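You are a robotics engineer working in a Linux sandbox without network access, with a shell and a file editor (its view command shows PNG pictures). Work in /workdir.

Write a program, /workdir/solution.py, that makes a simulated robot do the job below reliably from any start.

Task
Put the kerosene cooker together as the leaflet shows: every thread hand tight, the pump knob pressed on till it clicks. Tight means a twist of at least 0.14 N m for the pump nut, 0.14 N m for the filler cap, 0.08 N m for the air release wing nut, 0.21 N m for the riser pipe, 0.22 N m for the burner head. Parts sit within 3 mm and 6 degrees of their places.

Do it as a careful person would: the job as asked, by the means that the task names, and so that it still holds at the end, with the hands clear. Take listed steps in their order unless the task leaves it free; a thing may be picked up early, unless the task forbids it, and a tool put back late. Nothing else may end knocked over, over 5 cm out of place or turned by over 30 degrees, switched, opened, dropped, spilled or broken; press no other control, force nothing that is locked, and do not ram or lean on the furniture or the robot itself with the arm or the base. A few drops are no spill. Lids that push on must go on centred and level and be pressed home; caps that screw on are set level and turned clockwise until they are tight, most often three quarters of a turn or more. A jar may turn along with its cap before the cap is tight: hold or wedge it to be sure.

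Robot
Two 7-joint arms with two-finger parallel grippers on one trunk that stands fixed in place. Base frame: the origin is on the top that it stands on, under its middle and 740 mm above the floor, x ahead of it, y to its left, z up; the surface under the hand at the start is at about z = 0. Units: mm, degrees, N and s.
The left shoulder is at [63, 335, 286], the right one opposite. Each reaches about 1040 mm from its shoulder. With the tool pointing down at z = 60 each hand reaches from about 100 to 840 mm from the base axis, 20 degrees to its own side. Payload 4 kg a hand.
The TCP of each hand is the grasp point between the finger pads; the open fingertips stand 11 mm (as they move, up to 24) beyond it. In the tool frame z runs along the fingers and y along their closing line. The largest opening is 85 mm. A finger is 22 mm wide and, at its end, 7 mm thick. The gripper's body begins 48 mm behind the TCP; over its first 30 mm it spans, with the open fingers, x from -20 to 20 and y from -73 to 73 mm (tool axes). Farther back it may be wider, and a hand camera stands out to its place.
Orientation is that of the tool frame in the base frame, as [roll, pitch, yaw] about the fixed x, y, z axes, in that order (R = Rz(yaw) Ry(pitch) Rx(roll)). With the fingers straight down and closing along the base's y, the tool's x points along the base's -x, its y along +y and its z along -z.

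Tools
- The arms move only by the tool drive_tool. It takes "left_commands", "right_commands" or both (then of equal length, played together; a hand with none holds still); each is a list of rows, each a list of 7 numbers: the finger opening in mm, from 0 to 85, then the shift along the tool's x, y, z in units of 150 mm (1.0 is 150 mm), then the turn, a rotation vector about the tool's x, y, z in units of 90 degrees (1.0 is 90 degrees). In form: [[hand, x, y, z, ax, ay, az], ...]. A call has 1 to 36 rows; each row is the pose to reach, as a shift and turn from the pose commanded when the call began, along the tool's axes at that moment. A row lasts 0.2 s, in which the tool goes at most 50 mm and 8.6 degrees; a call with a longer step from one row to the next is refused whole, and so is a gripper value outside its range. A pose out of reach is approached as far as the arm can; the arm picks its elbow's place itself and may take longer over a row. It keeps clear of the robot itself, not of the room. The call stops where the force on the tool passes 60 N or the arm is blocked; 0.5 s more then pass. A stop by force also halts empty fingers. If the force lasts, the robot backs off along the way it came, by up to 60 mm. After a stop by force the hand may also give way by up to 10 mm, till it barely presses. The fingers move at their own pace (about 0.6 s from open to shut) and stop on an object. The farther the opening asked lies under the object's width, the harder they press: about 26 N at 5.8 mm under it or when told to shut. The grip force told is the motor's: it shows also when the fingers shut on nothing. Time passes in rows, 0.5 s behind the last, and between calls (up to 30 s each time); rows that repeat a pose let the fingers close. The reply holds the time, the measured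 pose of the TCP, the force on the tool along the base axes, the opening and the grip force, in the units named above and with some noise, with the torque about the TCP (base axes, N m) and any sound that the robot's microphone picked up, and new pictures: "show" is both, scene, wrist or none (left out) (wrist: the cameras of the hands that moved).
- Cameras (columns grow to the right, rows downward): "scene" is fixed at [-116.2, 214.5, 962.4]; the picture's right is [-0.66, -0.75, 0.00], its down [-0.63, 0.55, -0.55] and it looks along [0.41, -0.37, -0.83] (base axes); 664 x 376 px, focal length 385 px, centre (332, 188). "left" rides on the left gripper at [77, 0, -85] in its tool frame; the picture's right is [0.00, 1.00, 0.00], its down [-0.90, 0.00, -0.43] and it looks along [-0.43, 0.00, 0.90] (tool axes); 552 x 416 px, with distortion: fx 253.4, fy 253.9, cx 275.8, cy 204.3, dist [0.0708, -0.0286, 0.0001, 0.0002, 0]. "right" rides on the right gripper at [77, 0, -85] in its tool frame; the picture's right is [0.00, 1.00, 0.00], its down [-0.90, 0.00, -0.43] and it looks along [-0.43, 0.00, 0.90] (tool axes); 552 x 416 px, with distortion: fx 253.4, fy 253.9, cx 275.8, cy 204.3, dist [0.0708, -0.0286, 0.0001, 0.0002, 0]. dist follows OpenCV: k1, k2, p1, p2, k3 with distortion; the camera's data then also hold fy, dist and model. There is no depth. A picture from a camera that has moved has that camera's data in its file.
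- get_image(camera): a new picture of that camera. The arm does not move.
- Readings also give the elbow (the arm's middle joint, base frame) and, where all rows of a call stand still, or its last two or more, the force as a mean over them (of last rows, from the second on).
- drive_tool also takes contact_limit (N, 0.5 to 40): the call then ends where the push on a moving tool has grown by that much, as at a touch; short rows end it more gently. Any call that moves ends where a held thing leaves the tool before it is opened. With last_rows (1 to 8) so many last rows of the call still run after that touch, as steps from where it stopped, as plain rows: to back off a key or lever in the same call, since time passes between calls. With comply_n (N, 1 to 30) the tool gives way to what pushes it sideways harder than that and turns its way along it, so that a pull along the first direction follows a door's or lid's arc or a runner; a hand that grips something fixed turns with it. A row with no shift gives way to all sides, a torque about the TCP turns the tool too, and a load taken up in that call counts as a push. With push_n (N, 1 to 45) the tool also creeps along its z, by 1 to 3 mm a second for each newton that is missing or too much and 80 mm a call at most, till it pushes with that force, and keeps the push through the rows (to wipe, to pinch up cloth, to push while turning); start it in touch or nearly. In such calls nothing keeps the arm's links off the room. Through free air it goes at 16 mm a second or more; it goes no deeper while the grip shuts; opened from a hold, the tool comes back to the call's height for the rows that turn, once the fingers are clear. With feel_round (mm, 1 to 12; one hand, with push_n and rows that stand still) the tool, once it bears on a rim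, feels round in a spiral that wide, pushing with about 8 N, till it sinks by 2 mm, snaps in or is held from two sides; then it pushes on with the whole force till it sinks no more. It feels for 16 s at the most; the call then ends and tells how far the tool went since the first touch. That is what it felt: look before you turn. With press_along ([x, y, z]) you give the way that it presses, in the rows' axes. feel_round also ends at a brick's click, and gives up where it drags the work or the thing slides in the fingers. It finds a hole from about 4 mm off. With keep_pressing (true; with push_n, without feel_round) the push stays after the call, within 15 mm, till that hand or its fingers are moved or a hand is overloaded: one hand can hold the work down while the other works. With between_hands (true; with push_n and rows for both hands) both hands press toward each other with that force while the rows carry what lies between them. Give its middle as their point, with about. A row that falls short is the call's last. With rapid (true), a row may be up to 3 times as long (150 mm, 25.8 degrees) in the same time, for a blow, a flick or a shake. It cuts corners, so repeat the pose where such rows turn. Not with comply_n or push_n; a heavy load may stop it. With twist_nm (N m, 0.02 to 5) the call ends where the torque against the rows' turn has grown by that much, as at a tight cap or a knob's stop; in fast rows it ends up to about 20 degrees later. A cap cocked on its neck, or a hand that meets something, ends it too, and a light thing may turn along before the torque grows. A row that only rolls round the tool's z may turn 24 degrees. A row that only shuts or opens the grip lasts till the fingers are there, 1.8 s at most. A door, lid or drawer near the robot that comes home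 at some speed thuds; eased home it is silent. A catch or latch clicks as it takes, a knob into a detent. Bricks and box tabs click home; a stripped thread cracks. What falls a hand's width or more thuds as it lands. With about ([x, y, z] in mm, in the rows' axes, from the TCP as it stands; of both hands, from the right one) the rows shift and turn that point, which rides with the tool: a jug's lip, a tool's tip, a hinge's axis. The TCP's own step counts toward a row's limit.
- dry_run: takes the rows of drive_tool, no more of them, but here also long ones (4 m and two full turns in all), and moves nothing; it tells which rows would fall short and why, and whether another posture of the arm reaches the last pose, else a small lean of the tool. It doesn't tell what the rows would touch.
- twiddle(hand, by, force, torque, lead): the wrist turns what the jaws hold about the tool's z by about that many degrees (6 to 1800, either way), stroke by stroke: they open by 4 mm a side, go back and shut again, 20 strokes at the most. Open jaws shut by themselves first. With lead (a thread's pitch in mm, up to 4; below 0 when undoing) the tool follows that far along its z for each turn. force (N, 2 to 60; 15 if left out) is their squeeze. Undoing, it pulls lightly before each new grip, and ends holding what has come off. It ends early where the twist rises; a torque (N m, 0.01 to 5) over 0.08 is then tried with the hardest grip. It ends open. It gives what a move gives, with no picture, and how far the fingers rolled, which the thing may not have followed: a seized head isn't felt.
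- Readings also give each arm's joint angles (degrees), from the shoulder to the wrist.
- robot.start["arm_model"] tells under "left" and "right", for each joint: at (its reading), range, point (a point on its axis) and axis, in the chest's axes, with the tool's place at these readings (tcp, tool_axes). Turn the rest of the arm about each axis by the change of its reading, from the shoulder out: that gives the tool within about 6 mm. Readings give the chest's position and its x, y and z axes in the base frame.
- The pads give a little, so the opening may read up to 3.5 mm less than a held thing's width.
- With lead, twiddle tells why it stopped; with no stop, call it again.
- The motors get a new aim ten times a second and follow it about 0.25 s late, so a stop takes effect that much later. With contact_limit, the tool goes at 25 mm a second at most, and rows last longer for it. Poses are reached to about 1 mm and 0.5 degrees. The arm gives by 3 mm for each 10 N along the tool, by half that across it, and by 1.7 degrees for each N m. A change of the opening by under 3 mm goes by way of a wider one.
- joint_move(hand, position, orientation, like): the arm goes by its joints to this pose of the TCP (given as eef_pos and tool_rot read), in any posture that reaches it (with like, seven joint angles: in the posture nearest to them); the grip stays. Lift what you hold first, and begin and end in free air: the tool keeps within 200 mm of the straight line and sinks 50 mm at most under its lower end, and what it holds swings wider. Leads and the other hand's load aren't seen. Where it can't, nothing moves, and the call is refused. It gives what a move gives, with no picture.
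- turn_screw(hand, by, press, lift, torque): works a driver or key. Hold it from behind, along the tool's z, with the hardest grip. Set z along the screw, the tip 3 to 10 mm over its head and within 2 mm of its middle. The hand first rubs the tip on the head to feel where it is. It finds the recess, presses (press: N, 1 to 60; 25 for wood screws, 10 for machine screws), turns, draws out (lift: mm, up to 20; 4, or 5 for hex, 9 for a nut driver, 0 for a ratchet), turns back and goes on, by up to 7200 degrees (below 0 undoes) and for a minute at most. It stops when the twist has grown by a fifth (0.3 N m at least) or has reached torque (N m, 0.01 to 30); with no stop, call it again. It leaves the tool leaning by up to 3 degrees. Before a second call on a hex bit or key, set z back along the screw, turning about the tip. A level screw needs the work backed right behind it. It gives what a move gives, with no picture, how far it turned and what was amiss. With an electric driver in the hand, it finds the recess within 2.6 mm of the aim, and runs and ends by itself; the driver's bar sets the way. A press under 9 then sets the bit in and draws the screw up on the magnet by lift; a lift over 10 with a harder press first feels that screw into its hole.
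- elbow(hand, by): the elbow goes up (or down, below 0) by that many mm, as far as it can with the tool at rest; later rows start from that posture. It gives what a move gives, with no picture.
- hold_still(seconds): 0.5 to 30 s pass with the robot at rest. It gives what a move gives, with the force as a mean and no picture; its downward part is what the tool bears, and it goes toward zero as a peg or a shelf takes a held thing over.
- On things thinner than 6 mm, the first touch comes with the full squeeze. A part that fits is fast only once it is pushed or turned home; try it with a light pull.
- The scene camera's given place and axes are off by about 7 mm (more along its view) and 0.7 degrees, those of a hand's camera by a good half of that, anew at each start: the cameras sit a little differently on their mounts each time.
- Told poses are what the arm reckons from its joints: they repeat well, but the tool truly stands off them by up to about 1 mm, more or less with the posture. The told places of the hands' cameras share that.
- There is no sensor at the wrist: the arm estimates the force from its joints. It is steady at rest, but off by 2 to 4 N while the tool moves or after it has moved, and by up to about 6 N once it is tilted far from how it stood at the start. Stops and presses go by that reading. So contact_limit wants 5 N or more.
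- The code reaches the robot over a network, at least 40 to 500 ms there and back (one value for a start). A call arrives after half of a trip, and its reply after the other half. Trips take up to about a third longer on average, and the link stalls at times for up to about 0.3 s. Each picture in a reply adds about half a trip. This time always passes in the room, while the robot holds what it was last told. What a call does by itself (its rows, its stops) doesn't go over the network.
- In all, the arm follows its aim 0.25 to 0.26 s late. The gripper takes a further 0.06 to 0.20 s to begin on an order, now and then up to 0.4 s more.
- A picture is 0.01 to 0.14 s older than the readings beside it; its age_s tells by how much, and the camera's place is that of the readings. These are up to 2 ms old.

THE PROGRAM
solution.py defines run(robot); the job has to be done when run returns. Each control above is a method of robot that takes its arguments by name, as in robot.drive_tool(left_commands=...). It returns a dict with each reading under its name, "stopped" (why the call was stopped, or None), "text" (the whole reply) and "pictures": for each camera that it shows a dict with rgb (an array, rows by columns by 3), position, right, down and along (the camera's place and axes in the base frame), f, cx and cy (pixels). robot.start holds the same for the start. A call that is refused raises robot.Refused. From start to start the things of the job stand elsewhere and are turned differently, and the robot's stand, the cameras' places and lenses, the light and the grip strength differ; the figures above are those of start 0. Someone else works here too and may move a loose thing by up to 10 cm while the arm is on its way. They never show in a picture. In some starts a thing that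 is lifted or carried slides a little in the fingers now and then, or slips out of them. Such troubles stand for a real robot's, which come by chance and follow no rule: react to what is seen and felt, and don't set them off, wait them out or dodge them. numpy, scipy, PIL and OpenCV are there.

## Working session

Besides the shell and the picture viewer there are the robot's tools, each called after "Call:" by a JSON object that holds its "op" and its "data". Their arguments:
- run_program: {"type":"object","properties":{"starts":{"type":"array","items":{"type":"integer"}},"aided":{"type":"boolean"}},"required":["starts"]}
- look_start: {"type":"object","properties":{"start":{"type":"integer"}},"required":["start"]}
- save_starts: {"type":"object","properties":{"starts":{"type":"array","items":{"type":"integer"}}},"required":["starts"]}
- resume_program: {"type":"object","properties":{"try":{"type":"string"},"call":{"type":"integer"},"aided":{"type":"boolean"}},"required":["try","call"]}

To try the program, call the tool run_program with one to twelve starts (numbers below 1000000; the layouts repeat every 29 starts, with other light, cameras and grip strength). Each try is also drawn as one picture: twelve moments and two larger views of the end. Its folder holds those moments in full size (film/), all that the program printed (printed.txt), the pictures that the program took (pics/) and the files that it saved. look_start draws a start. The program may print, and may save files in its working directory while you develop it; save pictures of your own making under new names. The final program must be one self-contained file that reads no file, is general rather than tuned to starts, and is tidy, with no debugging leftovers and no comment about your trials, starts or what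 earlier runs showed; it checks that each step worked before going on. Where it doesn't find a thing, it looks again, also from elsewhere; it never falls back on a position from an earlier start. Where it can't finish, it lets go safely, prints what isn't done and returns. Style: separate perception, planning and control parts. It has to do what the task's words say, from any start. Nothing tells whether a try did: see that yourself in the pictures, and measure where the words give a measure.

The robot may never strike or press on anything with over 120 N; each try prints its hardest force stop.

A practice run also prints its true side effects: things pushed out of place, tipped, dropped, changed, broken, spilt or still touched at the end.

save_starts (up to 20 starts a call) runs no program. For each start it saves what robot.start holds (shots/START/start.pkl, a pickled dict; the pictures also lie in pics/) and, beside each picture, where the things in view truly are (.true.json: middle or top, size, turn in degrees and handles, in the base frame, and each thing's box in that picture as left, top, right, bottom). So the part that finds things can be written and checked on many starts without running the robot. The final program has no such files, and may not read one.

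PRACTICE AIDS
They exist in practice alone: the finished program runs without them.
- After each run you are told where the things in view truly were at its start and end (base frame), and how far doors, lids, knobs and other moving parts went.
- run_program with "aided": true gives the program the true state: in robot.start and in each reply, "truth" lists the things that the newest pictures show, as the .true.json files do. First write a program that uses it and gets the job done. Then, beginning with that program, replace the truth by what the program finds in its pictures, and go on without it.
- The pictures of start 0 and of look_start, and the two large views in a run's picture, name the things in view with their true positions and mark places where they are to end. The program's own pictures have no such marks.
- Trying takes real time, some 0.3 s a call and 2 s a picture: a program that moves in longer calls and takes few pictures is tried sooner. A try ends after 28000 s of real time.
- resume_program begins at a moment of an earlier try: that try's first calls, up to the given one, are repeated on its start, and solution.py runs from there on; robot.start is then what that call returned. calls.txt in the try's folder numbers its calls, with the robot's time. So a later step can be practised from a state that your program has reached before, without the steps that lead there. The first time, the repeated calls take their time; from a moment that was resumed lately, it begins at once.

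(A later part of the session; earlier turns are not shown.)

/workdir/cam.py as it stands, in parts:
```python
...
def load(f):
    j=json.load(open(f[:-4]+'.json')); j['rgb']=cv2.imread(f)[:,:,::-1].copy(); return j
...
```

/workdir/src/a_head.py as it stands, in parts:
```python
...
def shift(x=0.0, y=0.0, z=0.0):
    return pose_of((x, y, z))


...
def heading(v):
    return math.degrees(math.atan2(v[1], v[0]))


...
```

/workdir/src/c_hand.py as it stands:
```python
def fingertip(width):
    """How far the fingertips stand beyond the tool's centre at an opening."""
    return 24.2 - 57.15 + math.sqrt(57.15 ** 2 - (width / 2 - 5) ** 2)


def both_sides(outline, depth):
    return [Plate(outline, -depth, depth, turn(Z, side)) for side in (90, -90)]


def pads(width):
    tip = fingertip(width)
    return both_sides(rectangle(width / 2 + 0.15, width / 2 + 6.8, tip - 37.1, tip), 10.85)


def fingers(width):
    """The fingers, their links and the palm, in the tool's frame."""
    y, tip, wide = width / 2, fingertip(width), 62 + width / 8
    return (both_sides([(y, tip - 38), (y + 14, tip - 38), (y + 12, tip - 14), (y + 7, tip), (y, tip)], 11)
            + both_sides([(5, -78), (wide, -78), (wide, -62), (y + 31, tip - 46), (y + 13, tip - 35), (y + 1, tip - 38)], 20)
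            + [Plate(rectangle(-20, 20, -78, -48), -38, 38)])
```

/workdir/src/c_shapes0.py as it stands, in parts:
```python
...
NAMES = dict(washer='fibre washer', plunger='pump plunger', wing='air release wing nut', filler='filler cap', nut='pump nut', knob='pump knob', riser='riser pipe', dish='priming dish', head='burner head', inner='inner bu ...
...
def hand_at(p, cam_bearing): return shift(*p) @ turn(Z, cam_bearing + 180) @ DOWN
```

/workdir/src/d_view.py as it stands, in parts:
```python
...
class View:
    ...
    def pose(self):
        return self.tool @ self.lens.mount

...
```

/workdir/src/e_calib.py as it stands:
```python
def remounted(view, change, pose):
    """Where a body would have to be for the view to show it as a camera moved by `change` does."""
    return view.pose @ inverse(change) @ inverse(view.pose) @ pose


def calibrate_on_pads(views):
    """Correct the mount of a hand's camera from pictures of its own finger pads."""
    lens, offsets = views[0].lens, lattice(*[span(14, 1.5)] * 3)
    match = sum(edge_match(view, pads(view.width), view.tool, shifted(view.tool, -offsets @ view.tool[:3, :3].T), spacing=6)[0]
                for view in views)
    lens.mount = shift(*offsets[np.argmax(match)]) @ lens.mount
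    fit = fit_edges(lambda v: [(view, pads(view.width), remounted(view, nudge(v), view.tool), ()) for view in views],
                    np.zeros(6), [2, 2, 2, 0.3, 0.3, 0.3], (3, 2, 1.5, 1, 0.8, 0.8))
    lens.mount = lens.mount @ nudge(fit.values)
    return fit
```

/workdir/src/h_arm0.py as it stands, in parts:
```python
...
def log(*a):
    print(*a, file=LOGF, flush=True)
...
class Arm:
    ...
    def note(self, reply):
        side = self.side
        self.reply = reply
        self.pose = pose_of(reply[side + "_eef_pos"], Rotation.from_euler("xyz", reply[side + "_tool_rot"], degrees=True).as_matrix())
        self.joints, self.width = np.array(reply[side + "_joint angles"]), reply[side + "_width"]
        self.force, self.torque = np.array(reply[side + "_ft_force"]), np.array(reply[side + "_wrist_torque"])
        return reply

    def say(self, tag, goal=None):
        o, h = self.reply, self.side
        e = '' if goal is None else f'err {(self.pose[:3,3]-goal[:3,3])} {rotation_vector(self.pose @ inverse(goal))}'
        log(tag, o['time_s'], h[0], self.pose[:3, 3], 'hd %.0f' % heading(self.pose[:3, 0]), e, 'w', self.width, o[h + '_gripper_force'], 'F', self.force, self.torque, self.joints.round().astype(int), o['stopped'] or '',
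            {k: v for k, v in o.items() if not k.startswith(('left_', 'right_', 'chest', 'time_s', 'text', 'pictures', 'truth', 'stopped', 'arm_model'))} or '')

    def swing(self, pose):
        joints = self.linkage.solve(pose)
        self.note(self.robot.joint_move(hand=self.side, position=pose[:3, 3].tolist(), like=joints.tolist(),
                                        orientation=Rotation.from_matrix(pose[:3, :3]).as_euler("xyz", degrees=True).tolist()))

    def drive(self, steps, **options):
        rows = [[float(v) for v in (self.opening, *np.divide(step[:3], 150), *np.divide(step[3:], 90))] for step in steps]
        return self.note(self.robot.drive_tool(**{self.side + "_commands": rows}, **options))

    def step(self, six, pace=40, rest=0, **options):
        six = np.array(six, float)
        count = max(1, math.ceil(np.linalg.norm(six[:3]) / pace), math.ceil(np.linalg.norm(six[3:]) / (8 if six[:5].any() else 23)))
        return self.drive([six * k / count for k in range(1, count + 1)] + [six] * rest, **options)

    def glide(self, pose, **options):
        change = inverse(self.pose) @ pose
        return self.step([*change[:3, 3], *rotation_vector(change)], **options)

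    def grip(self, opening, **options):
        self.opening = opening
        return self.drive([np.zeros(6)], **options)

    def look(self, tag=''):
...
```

Call:
{"op": "run_program", "data": {"starts": [14], "aided": true}}

```text
start 14: the program ran to its end; ended at 523 s after 221 calls; force stops 0; side effects: none; picture: runs/009_start14/film.png
truly, at the start (base frame, mm): cooker tank middle [390.0, -60.0, 57.0], turned 66.0 degrees; pump plunger middle [202.0, 78.0, 46.0], turned -83.0 degrees; fibre washer middle [219.0, -287.0, 18.0], turned -90.0 degrees; priming dish middle [395.0, -262.0, 15.0], turned -166.0 degrees; inner burner cap middle [236.0, -191.0, 11.0], turned 133.0 degrees; outer burner cap middle [522.0, -475.0, 15.0], turned 24.0 degrees; cooker leg middle [178.0, 285.0, 106.0], turned -83.0 degrees; cooker leg middle [184.0, 233.0, 106.0], turned -83.0 degrees; cooker leg middle [190.0, 181.0, 106.0], turned -83.0 degrees; cooker leg middle [196.0, 130.0, 106.0], turned -83.0 degrees; pan support middle [408.0, 204.0, 11.0], turned 12.0 degrees; pump nut middle [150.0, -67.0, 8.0], turned 18.0 degrees; pump knob middle [413.0, -582.0, 13.0], turned 50.0 degrees; filler cap middle [210.0, -32.0, 9.0], turned 163.0 degrees; air release wing nut middle [325.0, -422.0, 22.0], turned 87.0 degrees; riser pipe middle [64.0, -214.0, 32.0], turned 47.0 degrees
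truly, at the end (base frame, mm): cooker tank middle [390.0, -61.0, 57.0], turned 66.0 degrees; pump plunger middle [411.0, -12.0, 118.0], turned -149.0 degrees; fibre washer middle [390.0, -62.0, 88.0], turned -140.0 degrees; priming dish middle [395.0, -262.0, 15.0], turned -166.0 degrees; inner burner cap middle [236.0, -191.0, 11.0], turned 133.0 degrees; outer burner cap middle [522.0, -475.0, 15.0], turned 24.0 degrees; cooker leg middle [178.0, 285.0, 106.0], turned -83.0 degrees; cooker leg middle [184.0, 233.0, 106.0], turned -83.0 degrees; cooker leg middle [190.0, 181.0, 106.0], turned -83.0 degrees; cooker leg middle [200.0, 133.0, 106.0], turned -85.0 degrees; pan support middle [408.0, 204.0, 11.0], turned 12.0 degrees; pump nut middle [412.0, -12.0, 112.0], turned -4.0 degrees; pump knob middle [411.0, -12.0, 162.0], turned 127.0 degrees; filler cap middle [368.0, -110.0, 95.0], turned 142.0 degrees; air release wing nut middle [441.0, -84.0, 106.0], turned -172.0 degrees; riser pipe middle [64.0, -214.0, 32.0], turned 47.0 degrees
```

```bash
cd /workdir; grep -v '^hover\|^near\|^at \|^roll\|^above' runs/009_start14/log.txt | sed 's/array//g; s/Fit(values=//; s/spread=.*//' | cut -c1-420
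```

```text
park 7.9 l [376.7 478.3 330.2] hd 25 err [-0.51  0.28  0.2 ] [-0.  -0.  -0.1] w 85.3 0.1 F [ 0.8 -0.1  0. ] [ 0.14  0.05 -0.14] [-22   6   3  96   0  78   1]  
park 15.9 r [ 377.2 -477.1  329.9] hd -25 err [-0.01  0.72 -0.1 ] [ 0.  -0.  -0.1] w 85.3 0.1 F [-0.6 -0.6 -0.8] [ 0.19 -0.13 -0.06] [-24   6   1  96   0  78   0]  
low 25.1 l [389.7 -59.6 164.3] hd 86 err [-0.3  0.4 -0.7] [-0.08  0.31  0.27] w 85.3 0.0 F [0.1 0.2 0.1] [ 0.08 -0.01 -0.11] [  50   35    2   86   -1   60 -134]  {"left joints allow a turn about the tool's z of": [360.0, -90.0]}
pads ([-0.27, -0.36,  0.04, -0.11,  0.45, -0.05]), support=0.6504736300387091, count=1026, 
tank ([-0.52,  0.36,  0.06, -0.6 , -1.04,  0.68, -0.23,  0.18,  0.12,  0.  ]), support=0.5795774246954909, count=3327, 
low 50.8 r [389.5 -60.2 165.3] hd 174 err [0.04 0.13 0.3 ] [ 0.    0.   -0.39] w 85.3 0.2 F [ 0.1 -1.6 -0.4] [ 0.15 -0.09  0.14] [ 37  25  -3 103   2  52 133]  {"right joints allow a turn about the tool's z of": [360.0, -100.0]}
pads ([-0.47,  0.19,  0.44, -0.05,  0.1 , -0.19]), support=0.6621381171396714, count=1098, 
tank ([ 0.24,  0.53,  0.17, -0.02, -0.32,  1.08,  0.1 , -0.03,  0.01,  0.  ]), support=0.5900690362587467, count=3415, 
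dict_keys(['cooker tank', 'pump plunger', 'fibre washer', 'priming dish', 'inner burner cap', 'outer burner cap', 'cooker leg', 'pan support', 'pump nut', 'pump knob', 'filler cap', 'air release wing nut', 'riser pipe'])
locate washer ([-0.18, -0.43,  0.08,  0.  ]), support=0.6676730940588677, count=207, 
shut 81.6 l [ 218.9 -287.7   38.5] hd -0 err [ 0.08 -0.27  0.7 ] [ 0.3  0.2 -0.1] w 24.8 24.6 F [ 0.  -0.4  1.2] [ 0.14  0.05 -0.08] [ 75  60  -1  59   1  62 -76]  {"left joints allow a turn about the tool's z of": [280.0, -120.0]}
lift 83.1 l [ 218.4 -287.4   98.7] hd -0  w 24.8 25.2 F [-0.9 -1.6  0.3] [ 0.38 -0.15 -0.15] [ 75  56  -1  56   1  69 -76]  {"left joints allow a turn about the tool's z of": [280.0, -120.0]}
in hand [-0.    0.   22.42] ([-0.43, -0.53, -0.44,  0.53,  0.17,  0.  ]), support=0.6398598118219261, count=88, 
tank ([-0.85, -1.65,  0.69, -0.14]), support=0.5819583153876567, count=775, 
in hand [-0.    0.   22.42] ([-0.72,  0.39,  0.1 , -0.29,  0.06, -0.  ]), support=0.5270470199559579, count=91, 
lowered 97.9 l [389.9 -61.3 109.7] hd -50  w 24.8 25.3 F [-0.1 -0.1  1.7] [ 0.11 -0.1  -0.06] [48 39 -2 89  2 52 -2] stopped in row 8 (left hand): the force on the tool changed by as much as was asked; the commanded pose now lies on the row's line, as far along as the tool got {"left joints allow a turn about the tool's z of": [220.0, -220.0]}
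   part z 87.28000185536044
open 99.0 l [390.  -61.2 109.5] hd -50  w 36.7 0.1 F [ 0.2 -0.4  1. ] [ 0.14 -0.11 -0.08] [48 39 -2 89  2 52 -2]  {"left joints allow a turn about the tool's z of": [220.0, -220.0]}
TRUTH [{'name': 'cooker tank', 'centre': [390.0, -60.0, 57.0], 'size': [170.0, 170.0, 113.0], 'yaw': 66.0, 'tilt': 0, 'foot_top_z': [0.0, 113.0]}, {'name': 'fibre washer', 'centre': [390.0, -61.0, 88.0], 'size': [25.0, 24.0, 3.0], 'yaw': -139.0, 'tilt': 0, 'foot_top_z': [86.0, 89.0]}] seat [390.25 -61.34  86.09]
locate plunger ([ 0.05,  0.09,  0.02, -0.  ]), support=0.5650482531480773, count=231, 
shut 114.8 l [202.2  77.9  90.3] hd 20 err [ 0.15 -0.19  0.12] [-0.09 -0.03  0.1 ] w 5.7 23.2 F [ 0.2 -0.3  0.6] [0.11 0.03 0.01] [ 57  21  -4 133   3  27 -84]  {"left joints allow a turn about the tool's z of": [330.0, -160.0]}
lift 116.3 l [202.7  78.6 149.9] hd 20  w 5.7 23.0 F [-0.3 -0.3  0.5] [ 0.1  -0.12 -0.13] [ 55  12  -6 128   2  40 -82]  {"left joints allow a turn about the tool's z of": [350.0, -100.0]}
in hand [-0.08  0.   84.28] ([ 0.16, -1.25,  0.12, -0.19, -0.29,  0.  ]), support=0.7536058571061612, count=80, 
tank ([ 0.36,  0.99, -0.23, -0.03]), support=0.6391901556088098, count=673, 
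in hand [-0.08  0.   84.28] ([ 0.45, -0.61,  0.16, -0.09, -0.5 ,  0.  ]), support=0.5683896735029461, count=81, 
lowered 133.4 l [411.3 -11.6 162.2] hd -44  w 5.7 23.8 F [0.5 0.5 1.8] [ 0.11  0.06 -0.14] [44 32 -1 90  0 57  0] stopped in row 23 (left hand): the force on the tool changed by as much as was asked; the commanded pose now lies on the row's line, as far along as the tool got {"left joints allow a turn about the tool's z of": [230.0, -230.0]}
   part z 77.91754826518553
open 134.8 l [411.3 -11.6 162.1] hd -44  w 18.1 0.1 F [0.7 0.1 1.2] [ 0.13  0.05 -0.16] [44 32 -1 90  0 57  0]  {"left joints allow a turn about the tool's z of": [230.0, -230.0]}
TRUTH [{'name': 'cooker tank', 'centre': [390.0, -60.0, 57.0], 'size': [170.0, 170.0, 113.0], 'yaw': 66.0, 'tilt': 0, 'foot_top_z': [0.0, 113.0]}, {'name': 'pump plunger', 'centre': [411.0, -11.0, 118.0], 'size': [15.0, 15.0, 80.0], 'yaw': -148.0, 'tilt': 0, 'foot_top_z': [78.0, 158.0]}] seat [411.4  -11.26  60.45]
locate filler ([-0.68,  0.79, -0.24,  0.  ]), support=0.7819163900574736, count=338, 
shut 154.2 r [208.9 -31.1  26.5] hd 63 err [-0.42  0.11 -0.08] [ 0.09 -0.04  0.03] w 34.3 24.6 F [ 0.3 -1.  -0.1] [ 0.17 -0.01 -0.09] [ 62  34  -1 128   2  18  -2]  {"right joints allow a turn about the tool's z of": [240.0, -250.0]}
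lift 155.8 r [209.  -31.2  87.5] hd 63  w 34.3 25.2 F [-0.4 -0.4 -2.6] [ 0.09 -0.16 -0.19] [ 62  25  -2 125   2  30  -2]  {"right joints allow a turn about the tool's z of": [230.0, -250.0]}
in hand [ 0.05  0.   26.74] ([ 0.11, -0.09,  0.2 , -0.42,  0.03, -0.  ]), support=0.6448348943643537, count=147, 
tank ([ 0.11,  0.34, -0.67,  0.18]), support=0.6057480983206256, count=661, 
in hand [ 0.05  0.   26.74] ([ 0.52,  0.52, -0.35,  0.05, -0.55, -0.  ]), support=0.667455544734313, count=149, 
lowered 167.4 r [ 367.5 -109.7  117.2] hd 36  w 34.3 25.0 F [ 0.4 -0.5 -0.2] [ 0.08 -0.1   0.15] [ 34  25  -1 115   1  40   0] stopped in row 6 (right hand): the force on the tool changed by as much as was asked; the commanded pose now lies on the row's line, as far along as the tool got {"right joints allow a turn about the tool's z of": [240.0, -240.0]}
   part z 90.45932321258508
twiddle 217.9 r [ 367.8 -109.1  114.3] hd -144  w 51.6 0.1 F [-0.9 -0.7 -0.8] [ 0.09 -0.18 -0.02] [  70   30   47  117  -31   45 -148]  {'fingers rolled': 720.0, 'strokes': 5}
time_s: 217.9
left_eef_pos: [377.1, 477.8, 329.8]
left_tool_rot: [179.8, 0.0, 24.8]
left_ft_force: [0.3, 0.4, -0.1]
left_mean force: [0.35, 0.39, -0.07]
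left_wrist_torque: [-0.07, -0.02, 0.01]
left_width: 18.1
left_gripper_force: 0.1
left_joint angles: [-21.9, 5.7, 3.9, 96.3, -0.6, 78.1, 1.1]
left_elbow: [97.0, 351.0, 703.9]
right_eef_pos: [367.8, -109.1, 114.3]
right_tool_rot: [-179.7, 0.6, -144.4]
right_ft_force: [-0.9, -0.7, -0.8]
right_mean force: [-0.68, -0.93, -0.6]
right_wrist_torque: [0.09, -0.18, -0.02]
right_width: 51.6
right_gripper_force: 0.1
right_joint angles: [69.5, 30.4, 47.0, 117.2, -31.3, 44.8, -148.0]
right_elbow: [143.1, -129.2, 646.0]
chest position: [0.0, 0.1, 285.8]
ch
TRUTH [{'name': 'cooker tank', 'centre': [389.0, -61.0, 57.0], 'size': [170.0, 170.0, 113.0], 'yaw': 66.0, 'tilt': 0, 'foot_top_z': [0.0, 113.0]}, {'name': 'filler cap', 'centre': [368.0, -110.0, 96.0], 'size': [35.0, 35.0, 17.0], 'yaw': 138.0, 'tilt': 0, 'foot_top_z': [88.0, 105.0]}]
twiddle 258.7 r [ 367.  -109.8  113.1] hd -82  w 51.6 0.1 F [-0.6  0.1 -0.4] [-0.13 -0.03 -0.09] [ 60  27  32 117 -21  41 -97] the twist at the wrist rose to the torque asked for {'fingers rolled': 336.0, 'strokes': 4}
time_s: 258.7
left_eef_pos: [377.1, 477.8, 329.8]
left_tool_rot: [179.8, 0.0, 24.8]
left_ft_force: [0.8, 0.0, 0.0]
left_mean force: [0.76, 0.01, 0.09]
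left_wrist_torque: [0.09, 0.05, -0.07]
left_width: 18.1
left_gripper_force: 0.1
left_joint angles: [-21.9, 5.7, 4.0, 96.3, -0.6, 78.1, 1.1]
left_elbow: [97.0, 351.0, 703.9]
right_eef_pos: [367.0, -109.8, 113.1]
right_tool_rot: [-179.2, -0.2, -82.4]
right_ft_force: [-0.6, 0.1, -0.4]
right_mean force: [-0.89, 0.02, -0.34]
right_wrist_torque: [-0.13, -0.03, -0.09]
right_width: 51.6
right_gripper_force: 0.1
right_joint angles: [59.7, 27.0, 32.3, 117.1, -21.1, 40.9, -96.6]
right_elbow: [162.9, -165.8, 659.0]
chest position: [0.0, 0.1, 285.8]
chest 
TRUTH [{'name': 'cooker tank', 'centre': [389.0, -61.0, 57.0], 'size': [170.0, 170.0, 113.0], 'yaw': 66.0, 'tilt': 0, 'foot_top_z': [0.0, 113.0]}, {'name': 'filler cap', 'centre': [368.0, -110.0, 95.0], 'size': [35.0, 35.0, 17.0], 'yaw': 142.0, 'tilt': 0, 'foot_top_z': [86.0, 103.0]}]
open 260.2 r [ 367.  -109.8  113. ] hd -82  w 47.5 0.0 F [-0.8 -0.2  0. ] [ 0.01 -0.17 -0.12] [ 60  27  32 117 -21  41 -97]  {"right joints allow a turn about the tool's z of": [120.0, -360.0]}
TRUTH [{'name': 'cooker tank', 'centre': [389.0, -61.0, 57.0], 'size': [170.0, 170.0, 113.0], 'yaw': 66.0, 'tilt': 0, 'foot_top_z': [0.0, 113.0]}, {'name': 'filler cap', 'centre': [368.0, -110.0, 95.0], 'size': [35.0, 35.0, 17.0], 'yaw': 142.0, 'tilt': 0, 'foot_top_z': [86.0, 103.0]}] seat [ 367.46 -109.79   84.79]
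MOVED
MOVED
locate nut ([-0.47,  0.73, -0.26,  0.  ]), support=0.7244363161116294, count=246, 
shut 294.6 r [ 83.2 -99.   25.8] hd 71 err [-0.33 -0.73 -0.07] [-0.25  0.19  0.1 ] w 31.6 24.5 F [-1.1 -0.5 -0.1] [ 0.05 -0.22  0.02] [ 53  39 -43 145  80  26 -96]  {"right joints allow a turn about the tool's z of": [100.0, -280.0]}
lift 296.1 r [ 83.  -98.7  86.5] hd 71  w 31.6 24.7 F [-0.3 -0.8 -1.6] [ 0.19 -0.1  -0.2 ] [ 38  30 -61 141  51  34 -71]  {"right joints allow a turn about the tool's z of": [250.0, -290.0]}
in hand [ 0.94  0.   26.06] ([-0.7 , -0.85, -1.36, -0.31,  0.38,  0.  ]), support=0.8362229063916224, count=105, 
tank ([-0.28, -0.31,  0.15,  0.1 ]), support=0.6905833504591478, count=608, 
in hand [ 0.94  0.   26.06] ([-0.29, -0.33, -0.7 , -0.07,  0.03,  0.  ]), support=0.7511071554477662, count=105, 
lowered 315.6 r [409.6 -11.6 134.7] hd 42  w 31.6 24.5 F [ 0.5 -0.3  0.3] [0.07 0.09 0.13] [41 33 -2 96  2 51 -1] stopped in row 25 (right hand): the force on the tool changed by as much as was asked; the commanded pose now lies on the row's line, as far along as the tool got {"right joints allow a turn about the tool's z of": [230.0, -230.0]}
   part z 108.64182295420471
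twiddle 366.0 r [410.2 -10.8 131.1] hd -138  w 47.5 0.1 F [ 0.5 -1.1  0.8] [ 0.14  0.01 -0.05] [  69   38   42   97  -29   57 -154]  {'fingers rolled': 720.0, 'strokes': 5}
time_s: 366.0
left_eef_pos: [377.1, 477.8, 329.8]
left_tool_rot: [179.8, 0.0, 24.8]
left_ft_force: [0.5, -1.4, -0.6]
left_mean force: [0.57, -1.37, -0.65]
left_wrist_torque: [0.23, 0.03, -0.05]
left_width: 18.1
left_gripper_force: 0.0
left_joint angles: [-21.8, 5.7, 4.0, 96.3, -0.6, 78.1, 1.1]
left_elbow: [97.0, 351.1, 704.0]
right_eef_pos: [410.2, -10.8, 131.1]
right_tool_rot: [179.9, -0.2, -138.1]
right_ft_force: [0.5, -1.1, 0.8]
right_mean force: [0.28, -1.18, 0.6]
right_wrist_torque: [0.14, 0.01, -0.05]
right_width: 47.5
right_gripper_force: 0.1
right_joint angles: [68.6, 37.8, 41.8, 96.8, -29.3, 57.0, -154.4]
right_elbow: [161.8, -89.0, 616.2]
chest position: [0.0, 0.1, 285.8]
chest axe
TRUTH [{'name': 'cooker tank', 'centre': [389.0, -61.0, 57.0], 'size': [170.0, 170.0, 113.0], 'yaw': 66.0, 'tilt': 0, 'foot_top_z': [0.0, 113.0]}, {'name': 'pump nut', 'centre': [411.0, -11.0, 113.0], 'size': [32.0, 32.0, 15.0], 'yaw': -5.0, 'tilt': 0, 'foot_top_z': [106.0, 121.0]}]
twiddle 406.9 r [411.  -10.5 129.9] hd -79  w 47.2 0.0 F [ 0.  -0.6  0.2] [0.02 0.03 0.03] [  60   35   28   96  -20   54 -103] the twist at the wrist rose to the torque asked for {'fingers rolled': 352.0, 'strokes': 4}
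time_s: 406.9
left_eef_pos: [377.1, 477.8, 329.8]
left_tool_rot: [179.8, 0.0, 24.8]
left_ft_force: [0.4, 0.2, -0.9]
left_mean force: [0.3, 0.2, -0.97]
left_wrist_torque: [-0.01, 0.0, -0.04]
left_width: 18.1
left_gripper_force: 0.1
left_joint angles: [-21.8, 5.7, 4.0, 96.3, -0.6, 78.1, 1.1]
left_elbow: [97.0, 351.1, 704.0]
right_eef_pos: [411.0, -10.5, 129.9]
right_tool_rot: [179.4, -0.1, -78.7]
right_ft_force: [0.0, -0.6, 0.2]
right_mean force: [0.12, -0.45, -0.02]
right_wrist_torque: [0.02, 0.03, 0.03]
right_width: 47.2
right_gripper_force: 0.0
right_joint angles: [60.0, 35.3, 27.9, 96.0, -19.7, 54.2, -103.3]
right_elbow: [187.9, -119.9, 628.0]
chest position: [0.0, 0.1, 285.8]
chest axes: 
TRUTH [{'name': 'cooker tank', 'centre': [389.0, -61.0, 57.0], 'size': [170.0, 170.0, 113.0], 'yaw': 66.0, 'tilt': 0, 'foot_top_z': [0.0, 113.0]}, {'name': 'pump nut', 'centre': [411.0, -11.0, 112.0], 'size': [32.0, 32.0, 15.0], 'yaw': -4.0, 'tilt': 0, 'foot_top_z': [104.0, 119.0]}]
open 408.7 r [411.  -10.5 129.9] hd -79  w 44.3 0.1 F [ 0.9 -0.7  0.3] [ 0.    0.13 -0.01] [  60   35   28   96  -20   54 -103]  {"right joints allow a turn about the tool's z of": [110.0, -350.0]}
TRUTH [{'name': 'cooker tank', 'centre': [389.0, -61.0, 57.0], 'size': [170.0, 170.0, 113.0], 'yaw': 66.0, 'tilt': 0, 'foot_top_z': [0.0, 113.0]}, {'name': 'pump nut', 'centre': [411.0, -11.0, 112.0], 'size': [32.0, 32.0, 15.0], 'yaw': -4.0, 'tilt': 0, 'foot_top_z': [104.0, 119.0]}] seat [411.07 -11.29 102.93]
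locate knob ([0.96, 0.86, 0.08, 0.  ]), support=0.5553308790058489, count=221, 
shut 426.1 r [ 414.  -581.1   35.1] hd -35 err [0.04 0.04 0.38] [ 0.05 -0.28  0.13] w 25.9 24.5 F [-0.9  0.  -1. ] [ 0.06 -0.12  0.02] [-36  39   0 109   0  32   0]  {"right joints allow a turn about the tool's z of": [230.0, -230.0]}
lift 427.6 r [ 414.  -581.2   94.7] hd -35  w 25.9 25.1 F [-0.5 -1.6 -1. ] [ 0.03 -0.07 -0.13] [-36  32   0 106   0  41   0]  {"right joints allow a turn about the tool's z of": [230.0, -230.0]}
in hand [-0.13  0.   35.02] ([ 0.08, -0.  ,  0.68, -0.63,  0.04,  0.  ]), support=0.5598467342288164, count=108, 
tank ([0.35, 0.31, 0.17, 0.04]), support=0.6544340684264106, count=552, 
in hand [-0.13  0.   35.02] ([ 0.01,  0.15,  0.4 , -0.23,  0.05, -0.  ]), support=0.4089068866775261, count=106, 
lowered 440.8 r [411.6 -10.5 184.3] hd 42  w 25.9 25.1 F [-1.  -0.8  0.1] [ 0.07 -0.18  0.07] [41 29 -1 91  0 60  0] stopped in row 5 (right hand): the force on the tool changed by as much as was asked; the commanded pose now lies on the row's line, as far along as the tool got {"right joints allow a turn about the tool's z of": [230.0, -230.0], 'heard': 'snap'}
   part z 149.28298213039628
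lowered 442.8 r [412.1 -10.1 184.3] hd 42  w 25.9 24.8 F [ 0.2 -0.5  0.5] [ 0.11 -0.02 -0.07] [41 29 -1 92  0 59  0] stopped in row 5 (right hand): the force on the tool changed by as much as was asked; the commanded pose now lies on the row's line, as far along as the tool got {"right joints allow a turn about the tool's z of": [230.0, -230.0]}
   part z 149.2832188503419
lowered 444.7 r [411.8 -10.2 184.2] hd 42  w 25.9 24.6 F [ 0.9 -0.7  0.8] [ 0.22  0.11 -0.08] [41 29 -1 92  0 59  0] stopped in row 5 (right hand): the force on the tool changed by as much as was asked; the commanded pose now lies on the row's line, as far along as the tool got {"right joints allow a turn about the tool's z of": [230.0, -230.0]}
   part z 149.1825164185421
open 446.0 r [411.1 -10.9 184.1] hd 42  w 38.9 0.0 F [-0.5 -2.1 -0.7] [ 0.39 -0.06 -0.08] [41 29 -1 92  0 59  0]  {"right joints allow a turn about the tool's z of": [230.0, -230.0]}
TRUTH [{'name': 'cooker tank', 'centre': [389.0, -61.0, 57.0], 'size': [170.0, 170.0, 113.0], 'yaw': 66.0, 'tilt': 0, 'foot_top_z': [0.0, 113.0]}, {'name': 'pump knob', 'centre': [411.0, -11.0, 162.0], 'size': [26.0, 26.0, 25.0], 'yaw': 128.0, 'tilt': 0, 'foot_top_z': [149.0, 174.0]}] seat [410.88 -10.83 130.11]
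locate riser ([-0.51, -0.57, -0.02,  0.  ]), support=0.781040228731013, count=172, 
shut 465.6 l [  63.9 -204.6  261.1] hd -90 err [  0.41   9.97 234.59] [-0.    0.2  -0.02] w 0.0 18.4 F [0.3 0.6 0.6] [ 0.    0.02 -0.16] [88 33 -2 70  1 77 -1]  {"left joints allow a turn about the tool's z of": [210.0, -190.0]}
lift 467.1 l [  64.3 -204.   321.1] hd -90  w 0.0 17.9 F [-0.9 -0.7 -1.1] [ 0.23 -0.14 -0.15] [88 32 -3 61  1 87 -1]  {"left joints allow a turn about the tool's z of": [200.0, -190.0]}
in hand [  9.97   0.   261.12] ([-0.78,  0.82, -0.01, -0.03, -0.2 , -0.  ]), support=0.30124626526084564, count=84, 
tank ([-1.25,  0.46,  0.16, -0.09]), support=0.6856179214098876, count=396, 
in hand [  9.97   0.   261.12] ([-0.83,  0.19, -0.04,  0.1 , -0.19, -0.  ]), support=0.3130752769488541, count=84, 
lowered 477.8 l [382.3 -53.8 345.4] hd -50  w 0.0 17.8 F [0.9 0.1 0.9] [ 0.08  0.09 -0.03] [50 26  0 65  0 88  0]  {"left joints allow a turn about the tool's z of": [210.0, -190.0]}
   part z 84.30368210639364
twiddle 480.0 l [382.2 -53.7 345.5] hd -50  w 0.0 17.1 F [0.9 0.  0.6] [ 0.08  0.08 -0.02] [50 26  0 65  0 88  0] the jaws are shut, and hold nothing {'fingers rolled': 0.0, 'strokes': 0}
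time_s: 480.0
left_eef_pos: [382.2, -53.7, 345.5]
left_tool_rot: [-179.8, -0.1, -49.9]
left_ft_force: [0.9, 0.0, 0.6]
left_mean force: [0.97, 0.04, 0.7]
left_wrist_torque: [0.08, 0.08, -0.02]
left_width: 0.0
left_gripper_force: 17.1
left_joint angles: [49.9, 26.2, -0.1, 65.2, 0.3, 88.4, -0.1]
left_elbow: [183.8, 191.0, 662.8]
right_eef_pos: [377.1, -477.9, 330.0]
right_tool_rot: [179.8, 0.2, -24.8]
right_ft_force: [0.0, -0.8, -1.0]
right_mean force: [-0.28, -0.74, -1.11]
right_wrist_torque: [0.13, -0.05, -0.15]
right_width: 38.3
right_gripper_force: 0.2
right_joint angles: [-21.3, 5.8, 4.2, 96.1, -0.2, 78.3, 0.7]
right_elbow: [98.0, -351.0, 704.0]
chest position: [0.0, 0.1, 285.8]
chest axes
TRUTH [{'name': 'cooker tank', 'centre': [389.0, -61.0, 57.0], 'size': [170.0, 170.0, 113.0], 'yaw': 66.0, 'tilt': 0, 'foot_top_z': [0.0, 113.0]}, {'name': 'riser pipe', 'centre': [64.0, -214.0, 32.0], 'size': [28.0, 27.0, 63.0], 'yaw': 47.0, 'tilt': 0, 'foot_top_z': [0.0, 63.0]}]
open 481.6 l [382.2 -53.7 345.5] hd -50  w 40.0 0.0 F [0.8 0.  0.6] [0.08 0.1  0.  ] [50 26  0 65  0 88  0]  {"left joints allow a turn about the tool's z of": [190.0, -190.0]}
TRUTH [{'name': 'cooker tank', 'centre': [389.0, -61.0, 57.0], 'size': [170.0, 170.0, 113.0], 'yaw': 66.0, 'tilt': 0, 'foot_top_z': [0.0, 113.0]}, {'name': 'riser pipe', 'centre': [64.0, -214.0, 32.0], 'size': [28.0, 27.0, 63.0], 'yaw': 47.0, 'tilt': 0, 'foot_top_z': [0.0, 63.0]}] seat [388.32 -61.26  88.67]
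locate wing ([ 0.07,  0.23, -0.04,  0.91]), support=0.6495838950890144, count=196, 
shut 500.7 r [ 325.5 -421.5   45.4] hd -93 err [ 0.43  0.27 -0.68] [ 0.19 -0.21 -0.3 ] w 4.1 20.8 F [-0.1 -0.3 -0.5] [-0.07 -0.1   0.06] [-21  28  -1 137   1  15 -75]  {"right joints allow a turn about the tool's z of": [180.0, -330.0]}
lift 502.2 r [ 324.9 -421.8  106.2] hd -93  w 4.1 21.1 F [-2.  -0.3 -0.7] [-0.01 -0.34 -0.23] [-21  17  -2 133   0  30 -74]  {"right joints allow a turn about the tool's z of": [200.0, -340.0]}
in hand [ 0.43  0.   37.44] ([ 0.47, -0.08,  0.15, -0.01,  0.13, -0.  ]), support=0.6124305456456377, count=14, 
tank ([ 1.24, -0.45, -0.15,  0.06]), support=0.6373040724212446, count=500, 
in hand [ 0.43  0.   37.44] ([ 0.63,  0.08,  0.16, -0.04, -0.07, -0.  ]), support=0.655263032332889, count=14, 
lowered 516.1 r [440.4 -83.5 129.7] hd 33  w 4.1 21.3 F [-0.6 -1.7 -0.4] [ 0.04 -0.11 -0.01] [ 32  31   0 100   0  48   0] stopped in row 5 (right hand): the force on the tool changed by as much as was asked; the commanded pose now lies on the row's line, as far along as the tool got {"right joints allow a turn about the tool's z of": [230.0, -230.0]}
   part z 92.26399163123071
turn 517.8 r [440.4 -83.4 129.6] hd 8  w 4.1 20.7 F [-0.4 -0.7  0.1] [-0.01 -0.09  0.11] [ 37  31   6 100  -4  49 -21] stopped in row 2 (right hand): the torque grew by the amount asked; the commanded pose is now the measured one {"right joints allow a turn about the tool's z of": [210.0, -260.0]}
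time_s: 517.8
left_eef_pos: [377.3, 477.7, 330.0]
left_tool_rot: [179.9, 0.1, 24.9]
left_ft_force: [0.7, -0.5, -0.2]
left_wrist_torque: [0.24, -0.16, -0.09]
left_width: 40.0
left_gripper_force: 0.1
left_joint angles: [-19.3, 5.7, 6.8, 96.3, -0.8, 78.2, 1.3]
left_elbow: [97.9, 349.1, 704.0]
right_eef_pos: [440.4, -83.4, 129.6]
right_tool_rot: [-179.9, -0.1, 8.4]
right_ft_force: [-0.4, -0.7, 0.1]
ri
open 519.6 r [440.4 -83.4 129.5] hd 8  w 15.9 0.0 F [ 0.  -0.2 -0.6] [-0.14  0.05  0.11] [ 37  31   6 100  -4  49 -21]  {"right joints allow a turn about the tool's z of": [210.0, -260.0]}
TRUTH [{'name': 'cooker tank', 'centre': [390.0, -61.0, 57.0], 'size': [170.0, 170.0, 113.0], 'yaw': 66.0, 'tilt': 0, 'foot_top_z': [0.0, 113.0]}, {'name': 'air release wing nut', 'centre': [441.0, -84.0, 106.0], 'size': [26.0, 13.0, 28.0], 'yaw': -172.0, 'tilt': 0, 'foot_top_z': [92.0, 120.0]}] seat [440.53 -82.78  85.11]
```

```bash
cd /workdir; cat > e7.py <<'E'
def run(robot):
    s = pickle.load(open('/workdir/shots/14/start.pkl', 'rb'))
    a = Arm(robot, 'right', s); a.note(robot.start); a.opening = 34
    def tr(n):
        a.look(); return [(t['yaw'], t['foot_top_z'][0], t['tilt']) for N in (NAMES[n], 'cooker tank') for t in a.truth if t['name'] == N]
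    def creep(n, count, deg):
        for k in range(count):
            a.drive([[0, 0, 0, 0, 0, deg]] * 3)
            log(n, 'hd %.1f' % heading(a.pose[:3, 0]), 'z %.1f' % a.pose[2, 3], 'Tz', a.torque[2], 'Fz', a.force[2], 'w', a.width, a.reply.get('heard', ''), tr(n) if k % 3 == 2 else '')
    a.swing(hand_at([440.4, -83.4, 250], 8)); a.glide(hand_at([440.4, -83.4, 129.6], 8)); a.glide(hand_at([440.4, -83.4, 129.6], 8))
    a.step([0, 0, 0, 0, 0, -180]); a.step([0, 0, 0, 0, 0, 180]); a.glide(hand_at([440.4, -83.4, 129.6], 8))
    for k in range(8):
        a.step([0, 0, 0, 0, 0, -185]); a.step([0, 0, 0, 0, 0, 5]); a.grip(0); a.say('regrip')
        a.step([0, 0, 0, 0, 0, 180], push_n=4, twist_nm=0.12); a.say('turn'); log(tr('wing'))
        if a.reply['stopped']: break
        a.grip(34)
    creep('wing', 18, 4)
    a.grip(34); a.step([0, 0, -120, 0, 0, 0]); a.opening = 45
    g = hand_at([367.4, -109.7, 113], 80)
    a.swing(shift(z=130) @ g); a.glide(g); a.glide(g); creep('filler', 3, 3); a.grip(0); creep('filler', 24, 3)
    a.grip(45); a.step([0, 0, -120, 0, 0, 0])
E
cat src/a_head.py src/b_shapes.py src/c_hand.py src/c_shapes0.py src/d_view.py src/e_calib.py src/f_kin.py src/h_arm0.py e7.py > solution.py; tail -2 runs/009_start14/calls.txt
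```

```text
220 521.0 s get_image
221 522.6 s drive_tool
```

Call:
{"op": "resume_program", "data": {"try": "009_start14", "call": 221, "aided": true}}

```text
start 14: the program ran to its end; ended at 721 s after 122 calls; force stops 0; side effects: none; picture: runs/010_start14/film.png
truly, at the start (base frame, mm): cooker tank middle [390.0, -60.0, 57.0], turned 66.0 degrees; pump plunger middle [202.0, 78.0, 46.0], turned -83.0 degrees; fibre washer middle [219.0, -287.0, 18.0], turned -90.0 degrees; priming dish middle [395.0, -262.0, 15.0], turned -166.0 degrees; inner burner cap middle [236.0, -191.0, 11.0], turned 133.0 degrees; outer burner cap middle [522.0, -475.0, 15.0], turned 24.0 degrees; cooker leg middle [178.0, 285.0, 106.0], turned -83.0 degrees; cooker leg middle [184.0, 233.0, 106.0], turned -83.0 degrees; cooker leg middle [190.0, 181.0, 106.0], turned -83.0 degrees; cooker leg middle [196.0, 130.0, 106.0], turned -83.0 degrees; pan support middle [408.0, 204.0, 11.0], turned 12.0 degrees; pump nut middle [150.0, -67.0, 8.0], turned 18.0 degrees; pump knob middle [413.0, -582.0, 13.0], turned 50.0 degrees; filler cap middle [210.0, -32.0, 9.0], turned 163.0 degrees; air release wing nut middle [325.0, -422.0, 22.0], turned 87.0 degrees; riser pipe middle [64.0, -214.0, 32.0], turned 47.0 degrees
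truly, at the end (base frame, mm): cooker tank middle [390.0, -62.0, 57.0], turned 65.0 degrees; pump plunger middle [412.0, -13.0, 118.0], turned -150.0 degrees; fibre washer middle [391.0, -63.0, 88.0], turned -140.0 degrees; priming dish middle [395.0, -262.0, 15.0], turned -166.0 degrees; inner burner cap middle [236.0, -191.0, 11.0], turned 133.0 degrees; outer burner cap middle [522.0, -475.0, 15.0], turned 24.0 degrees; cooker leg middle [178.0, 285.0, 106.0], turned -83.0 degrees; cooker leg middle [184.0, 233.0, 106.0], turned -83.0 degrees; cooker leg middle [190.0, 181.0, 106.0], turned -83.0 degrees; cooker leg middle [200.0, 133.0, 106.0], turned -85.0 degrees; pan support middle [408.0, 204.0, 11.0], turned 12.0 degrees; pump nut middle [413.0, -13.0, 112.0], turned -5.0 degrees; pump knob middle [412.0, -13.0, 162.0], turned 126.0 degrees; filler cap middle [367.0, -111.0, 95.0], turned 135.0 degrees; air release wing nut middle [441.0, -85.0, 102.0], turned -170.0 degrees; riser pipe middle [64.0, -214.0, 32.0], turned 47.0 degrees
```

```bash
cd /workdir; sed 's/{"right joints.*//; s/; the commanded.*//' runs/010_start14/log.txt | cut -c1-170
```

```text
regrip 539.5 r [440.6 -83.8 129.2] hd -172  w 4.1 21.6 F [-2.1  1.2 -1. ] [ 0.1  -0.24  0.01] [ -6  52 -68  98  52  68 111]  
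turn 544.9 r [441.  -83.7 128.4] hd 8  w 4.1 21.3 F [-0.3  0.8  3.1] [-0.01 -0.07 -0.05] [ 19  33 -20 100  14  50 -37]  
[(8.0, 92.0, 0), (66.0, 0.0, 0)]
regrip 552.2 r [441.1 -83.8 125.9] hd -172  w 12.7 24.6 F [0.5 0.1 0. ] [ 0.07 -0.07 -0.05] [ -8  61 -81  99  62  78 103]  
turn 557.6 r [441.6 -83.9 127.6] hd 8  w 4.1 21.0 F [-1.8 -0.3  5.8] [-0.05 -0.14 -0.06] [  9  37 -37  99  27  53 -49]  
[(-172.0, 91.0, 0), (66.0, 0.0, 0)]
regrip 565.5 r [440.8 -84.1 125. ] hd -172  w 12.7 24.8 F [-0.9  0.  -1.3] [ 0.14 -0.22 -0.07] [ -8  60 -80  99  62  77 103]  
turn 570.9 r [441.9 -83.8 124.2] hd 8  w 12.7 24.8 F [ 0.4 -1.5  3.3] [ 0.19 -0.06 -0.05] [ 10  37 -35 100  26  52 -48]  
[(9.0, 91.0, 0), (66.0, 0.0, 0)]
regrip 578.4 r [440.6 -84.  121.4] hd -172  w 12.7 25.4 F [-0.1 -0.1  0.1] [ 0.11 -0.11 -0.15] [ -8  63 -82  99  64  79 102]  
turn 583.8 r [441.9 -83.7 120.4] hd 8  w 12.7 24.8 F [ 0.3 -0.1  3. ] [ 0.06 -0.26 -0.1 ] [  8  38 -38 100  29  52 -51]  
[(-171.0, 90.0, 0), (66.0, 0.0, 0)]
regrip 592.0 r [441.  -84.1 118.3] hd -172  w 12.7 24.9 F [-0.5 -0.3 -1.7] [ 0.07 -0.16 -0.05] [ -8  66 -86  99  66  82 100]  
turn 597.4 r [441.9 -84.1 117.4] hd 8  w 12.7 24.8 F [-0.7 -0.6  4.4] [ 0.12 -0.09 -0.03] [  5  40 -43 100  33  54 -54]  
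[(9.0, 90.0, 0), (66.0, 0.0, 0)]
regrip 605.6 r [440.9 -84.2 115.1] hd -172  w 12.7 24.4 F [ 0.3 -1.8 -0.4] [ 0.43  0.01 -0.15] [ -8  66 -85 100  67  81 100]  
turn 611.0 r [441.9 -83.9 114.4] hd 8  w 12.7 24.9 F [ 0.7 -1.7  2.6] [ 0.16 -0.15 -0.1 ] [  5  40 -43 100  34  53 -54]  
[(-171.0, 89.0, 0), (66.0, 0.0, 0)]
regrip 618.5 r [440.6 -84.1 111.4] hd -172  w 12.7 24.9 F [-0.1 -0.1 -1.3] [ 0.09 -0.17 -0.06] [ -8  66 -85 100  67  81 100]  
turn 623.9 r [442.2 -83.9 110.6] hd 8  w 12.7 24.3 F [ 0.8 -2.   6.2] [ 0.06 -0.08 -0.06] [  5  41 -43 100  34  52 -55]  
[(9.0, 89.0, 0), (66.0, 0.0, 0)]
regrip 631.8 r [440.7 -84.3 108.6] hd -172  w 14.9 24.6 F [-0.9  1.2  0.9] [-0.23 -0.19 -0.11] [ -8  67 -86 100  68  83  99]  
turn 637.3 r [441.9 -84.6 110.4] hd 8  w 12.7 24.7 F [ 2.3 -1.1  4.5] [ 0.01  0.01 -0.05] [  4  42 -45 100  36  54 -56]  
[(-170.0, 88.0, 0), (66.0, 0.0, 0)]
wing hd 4.2 z 108.2 Tz -0.01 Fz 0.5 w 34.0  
wing hd 0.4 z 108.6 Tz -0.11 Fz 0.0 w 34.0  
wing hd -3.7 z 108.5 Tz -0.09 Fz -1.0 w 34.0  [(-170.0, 88.0, 0), (66.0, 0.0, 0)]
wing hd -7.6 z 108.3 Tz -0.04 Fz 0.2 w 34.0  
wing hd -11.6 z 108.4 Tz -0.08 Fz -1.2 w 34.0  
wing hd -15.6 z 108.2 Tz -0.07 Fz -0.4 w 34.0  [(-170.0, 88.0, 0), (66.0, 0.0, 0)]
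wing hd -19.7 z 109.0 Tz -0.16 Fz -1.5 w 34.0  
wing hd -23.7 z 108.6 Tz -0.08 Fz 0.2 w 34.0  
wing hd -27.7 z 108.4 Tz -0.06 Fz 0.0 w 34.0  [(-170.0, 88.0, 0), (66.0, 0.0, 0)]
wing hd -31.8 z 109.2 Tz -0.09 Fz -0.5 w 34.0  
wing hd -35.6 z 108.5 Tz -0.09 Fz -1.6 w 34.0  
wing hd -39.8 z 108.3 Tz 0.01 Fz -0.3 w 34.0  [(-170.0, 88.0, 0), (66.0, 0.0, 0)]
wing hd -43.7 z 108.0 Tz -0.13 Fz 0.6 w 34.0  
wing hd -47.7 z 108.3 Tz -0.01 Fz -1.8 w 34.0  
wing hd -51.6 z 109.2 Tz -0.1 Fz -0.1 w 34.0  [(-170.0, 88.0, 0), (66.0, 0.0, 0)]
wing hd -55.5 z 109.0 Tz -0.11 Fz -0.9 w 34.0  
wing hd -59.7 z 108.7 Tz -0.15 Fz -0.3 w 34.0  
wing hd -63.6 z 108.8 Tz -0.02 Fz -1.3 w 34.0  [(-170.0, 88.0, 0), (66.0, 0.0, 0)]
filler hd 77.0 z 113.3 Tz -0.16 Fz -1.0 w 44.8  
filler hd 73.8 z 113.3 Tz -0.08 Fz -1.4 w 44.8  
filler hd 71.0 z 113.0 Tz -0.09 Fz 0.4 w 44.8  [(141.0, 86.0, 0), (66.0, 0.0, 0)]
filler hd 67.9 z 113.2 Tz 0.06 Fz 0.3 w 34.8  
filler hd 65.0 z 113.2 Tz 0.26 Fz -0.6 w 34.3  
filler hd 62.2 z 113.2 Tz 0.22 Fz 0.6 w 34.3  [(138.0, 86.0, 0), (66.0, 0.0, 0)]
filler hd 59.4 z 113.2 Tz 0.13 Fz -1.4 w 34.3  
filler hd 56.3 z 113.2 Tz 0.27 Fz -1.4 w 34.3  
filler hd 53.5 z 113.2 Tz 0.21 Fz -0.6 w 34.3  [(135.0, 86.0, 0), (66.0, 0.0, 0)]
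filler hd 50.3 z 113.2 Tz 0.19 Fz -0.5 w 34.8  
filler hd 47.3 z 113.1 Tz 0.28 Fz -1.6 w 34.8  
filler hd 44.0 z 113.1 Tz 0.13 Fz -2.3 w 34.8  [(135.0, 86.0, 0), (66.0, 0.0, 0)]
filler hd 41.2 z 113.0 Tz 0.0 Fz 1.0 w 34.8  
filler hd 37.7 z 113.0 Tz 0.02 Fz -1.1 w 34.8  
filler hd 34.7 z 113.0 Tz -0.06 Fz 0.5 w 34.3  [(135.0, 86.0, 0), (66.0, 0.0, 0)]
filler hd 32.2 z 113.0 Tz 0.09 Fz 0.9 w 34.3  
filler hd 29.5 z 113.0 Tz 0.3 Fz -1.3 w 34.3  
filler hd 26.2 z 113.1 Tz 0.36 Fz -0.8 w 34.8  [(134.0, 86.0, 0), (65.0, 0.0, 0)]
filler hd 23.3 z 113.0 Tz 0.18 Fz -1.2 w 34.8  
filler hd 20.5 z 113.0 Tz 0.25 Fz 0.4 w 34.8  
filler hd 17.1 z 112.9 Tz 0.08 Fz -1.1 w 34.8  [(134.0, 86.0, 0), (65.0, 0.0, 0)]
filler hd 14.1 z 112.8 Tz 0.12 Fz -0.5 w 34.8  
filler hd 11.1 z 112.8 Tz 0.11 Fz -0.5 w 34.8  
filler hd 7.9 z 112.9 Tz 0.02 Fz -0.8 w 34.8  [(134.0, 86.0, 0), (65.0, 0.0, 0)]
filler hd 5.0 z 112.9 Tz -0.01 Fz -1.8 w 34.8  
filler hd 2.0 z 112.8 Tz -0.01 Fz 0.9 w 34.8  
filler hd -0.9 z 112.8 Tz 0.22 Fz 0.1 w 34.8  [(134.0, 86.0, 0), (65.0, 0.0, 0)]
```

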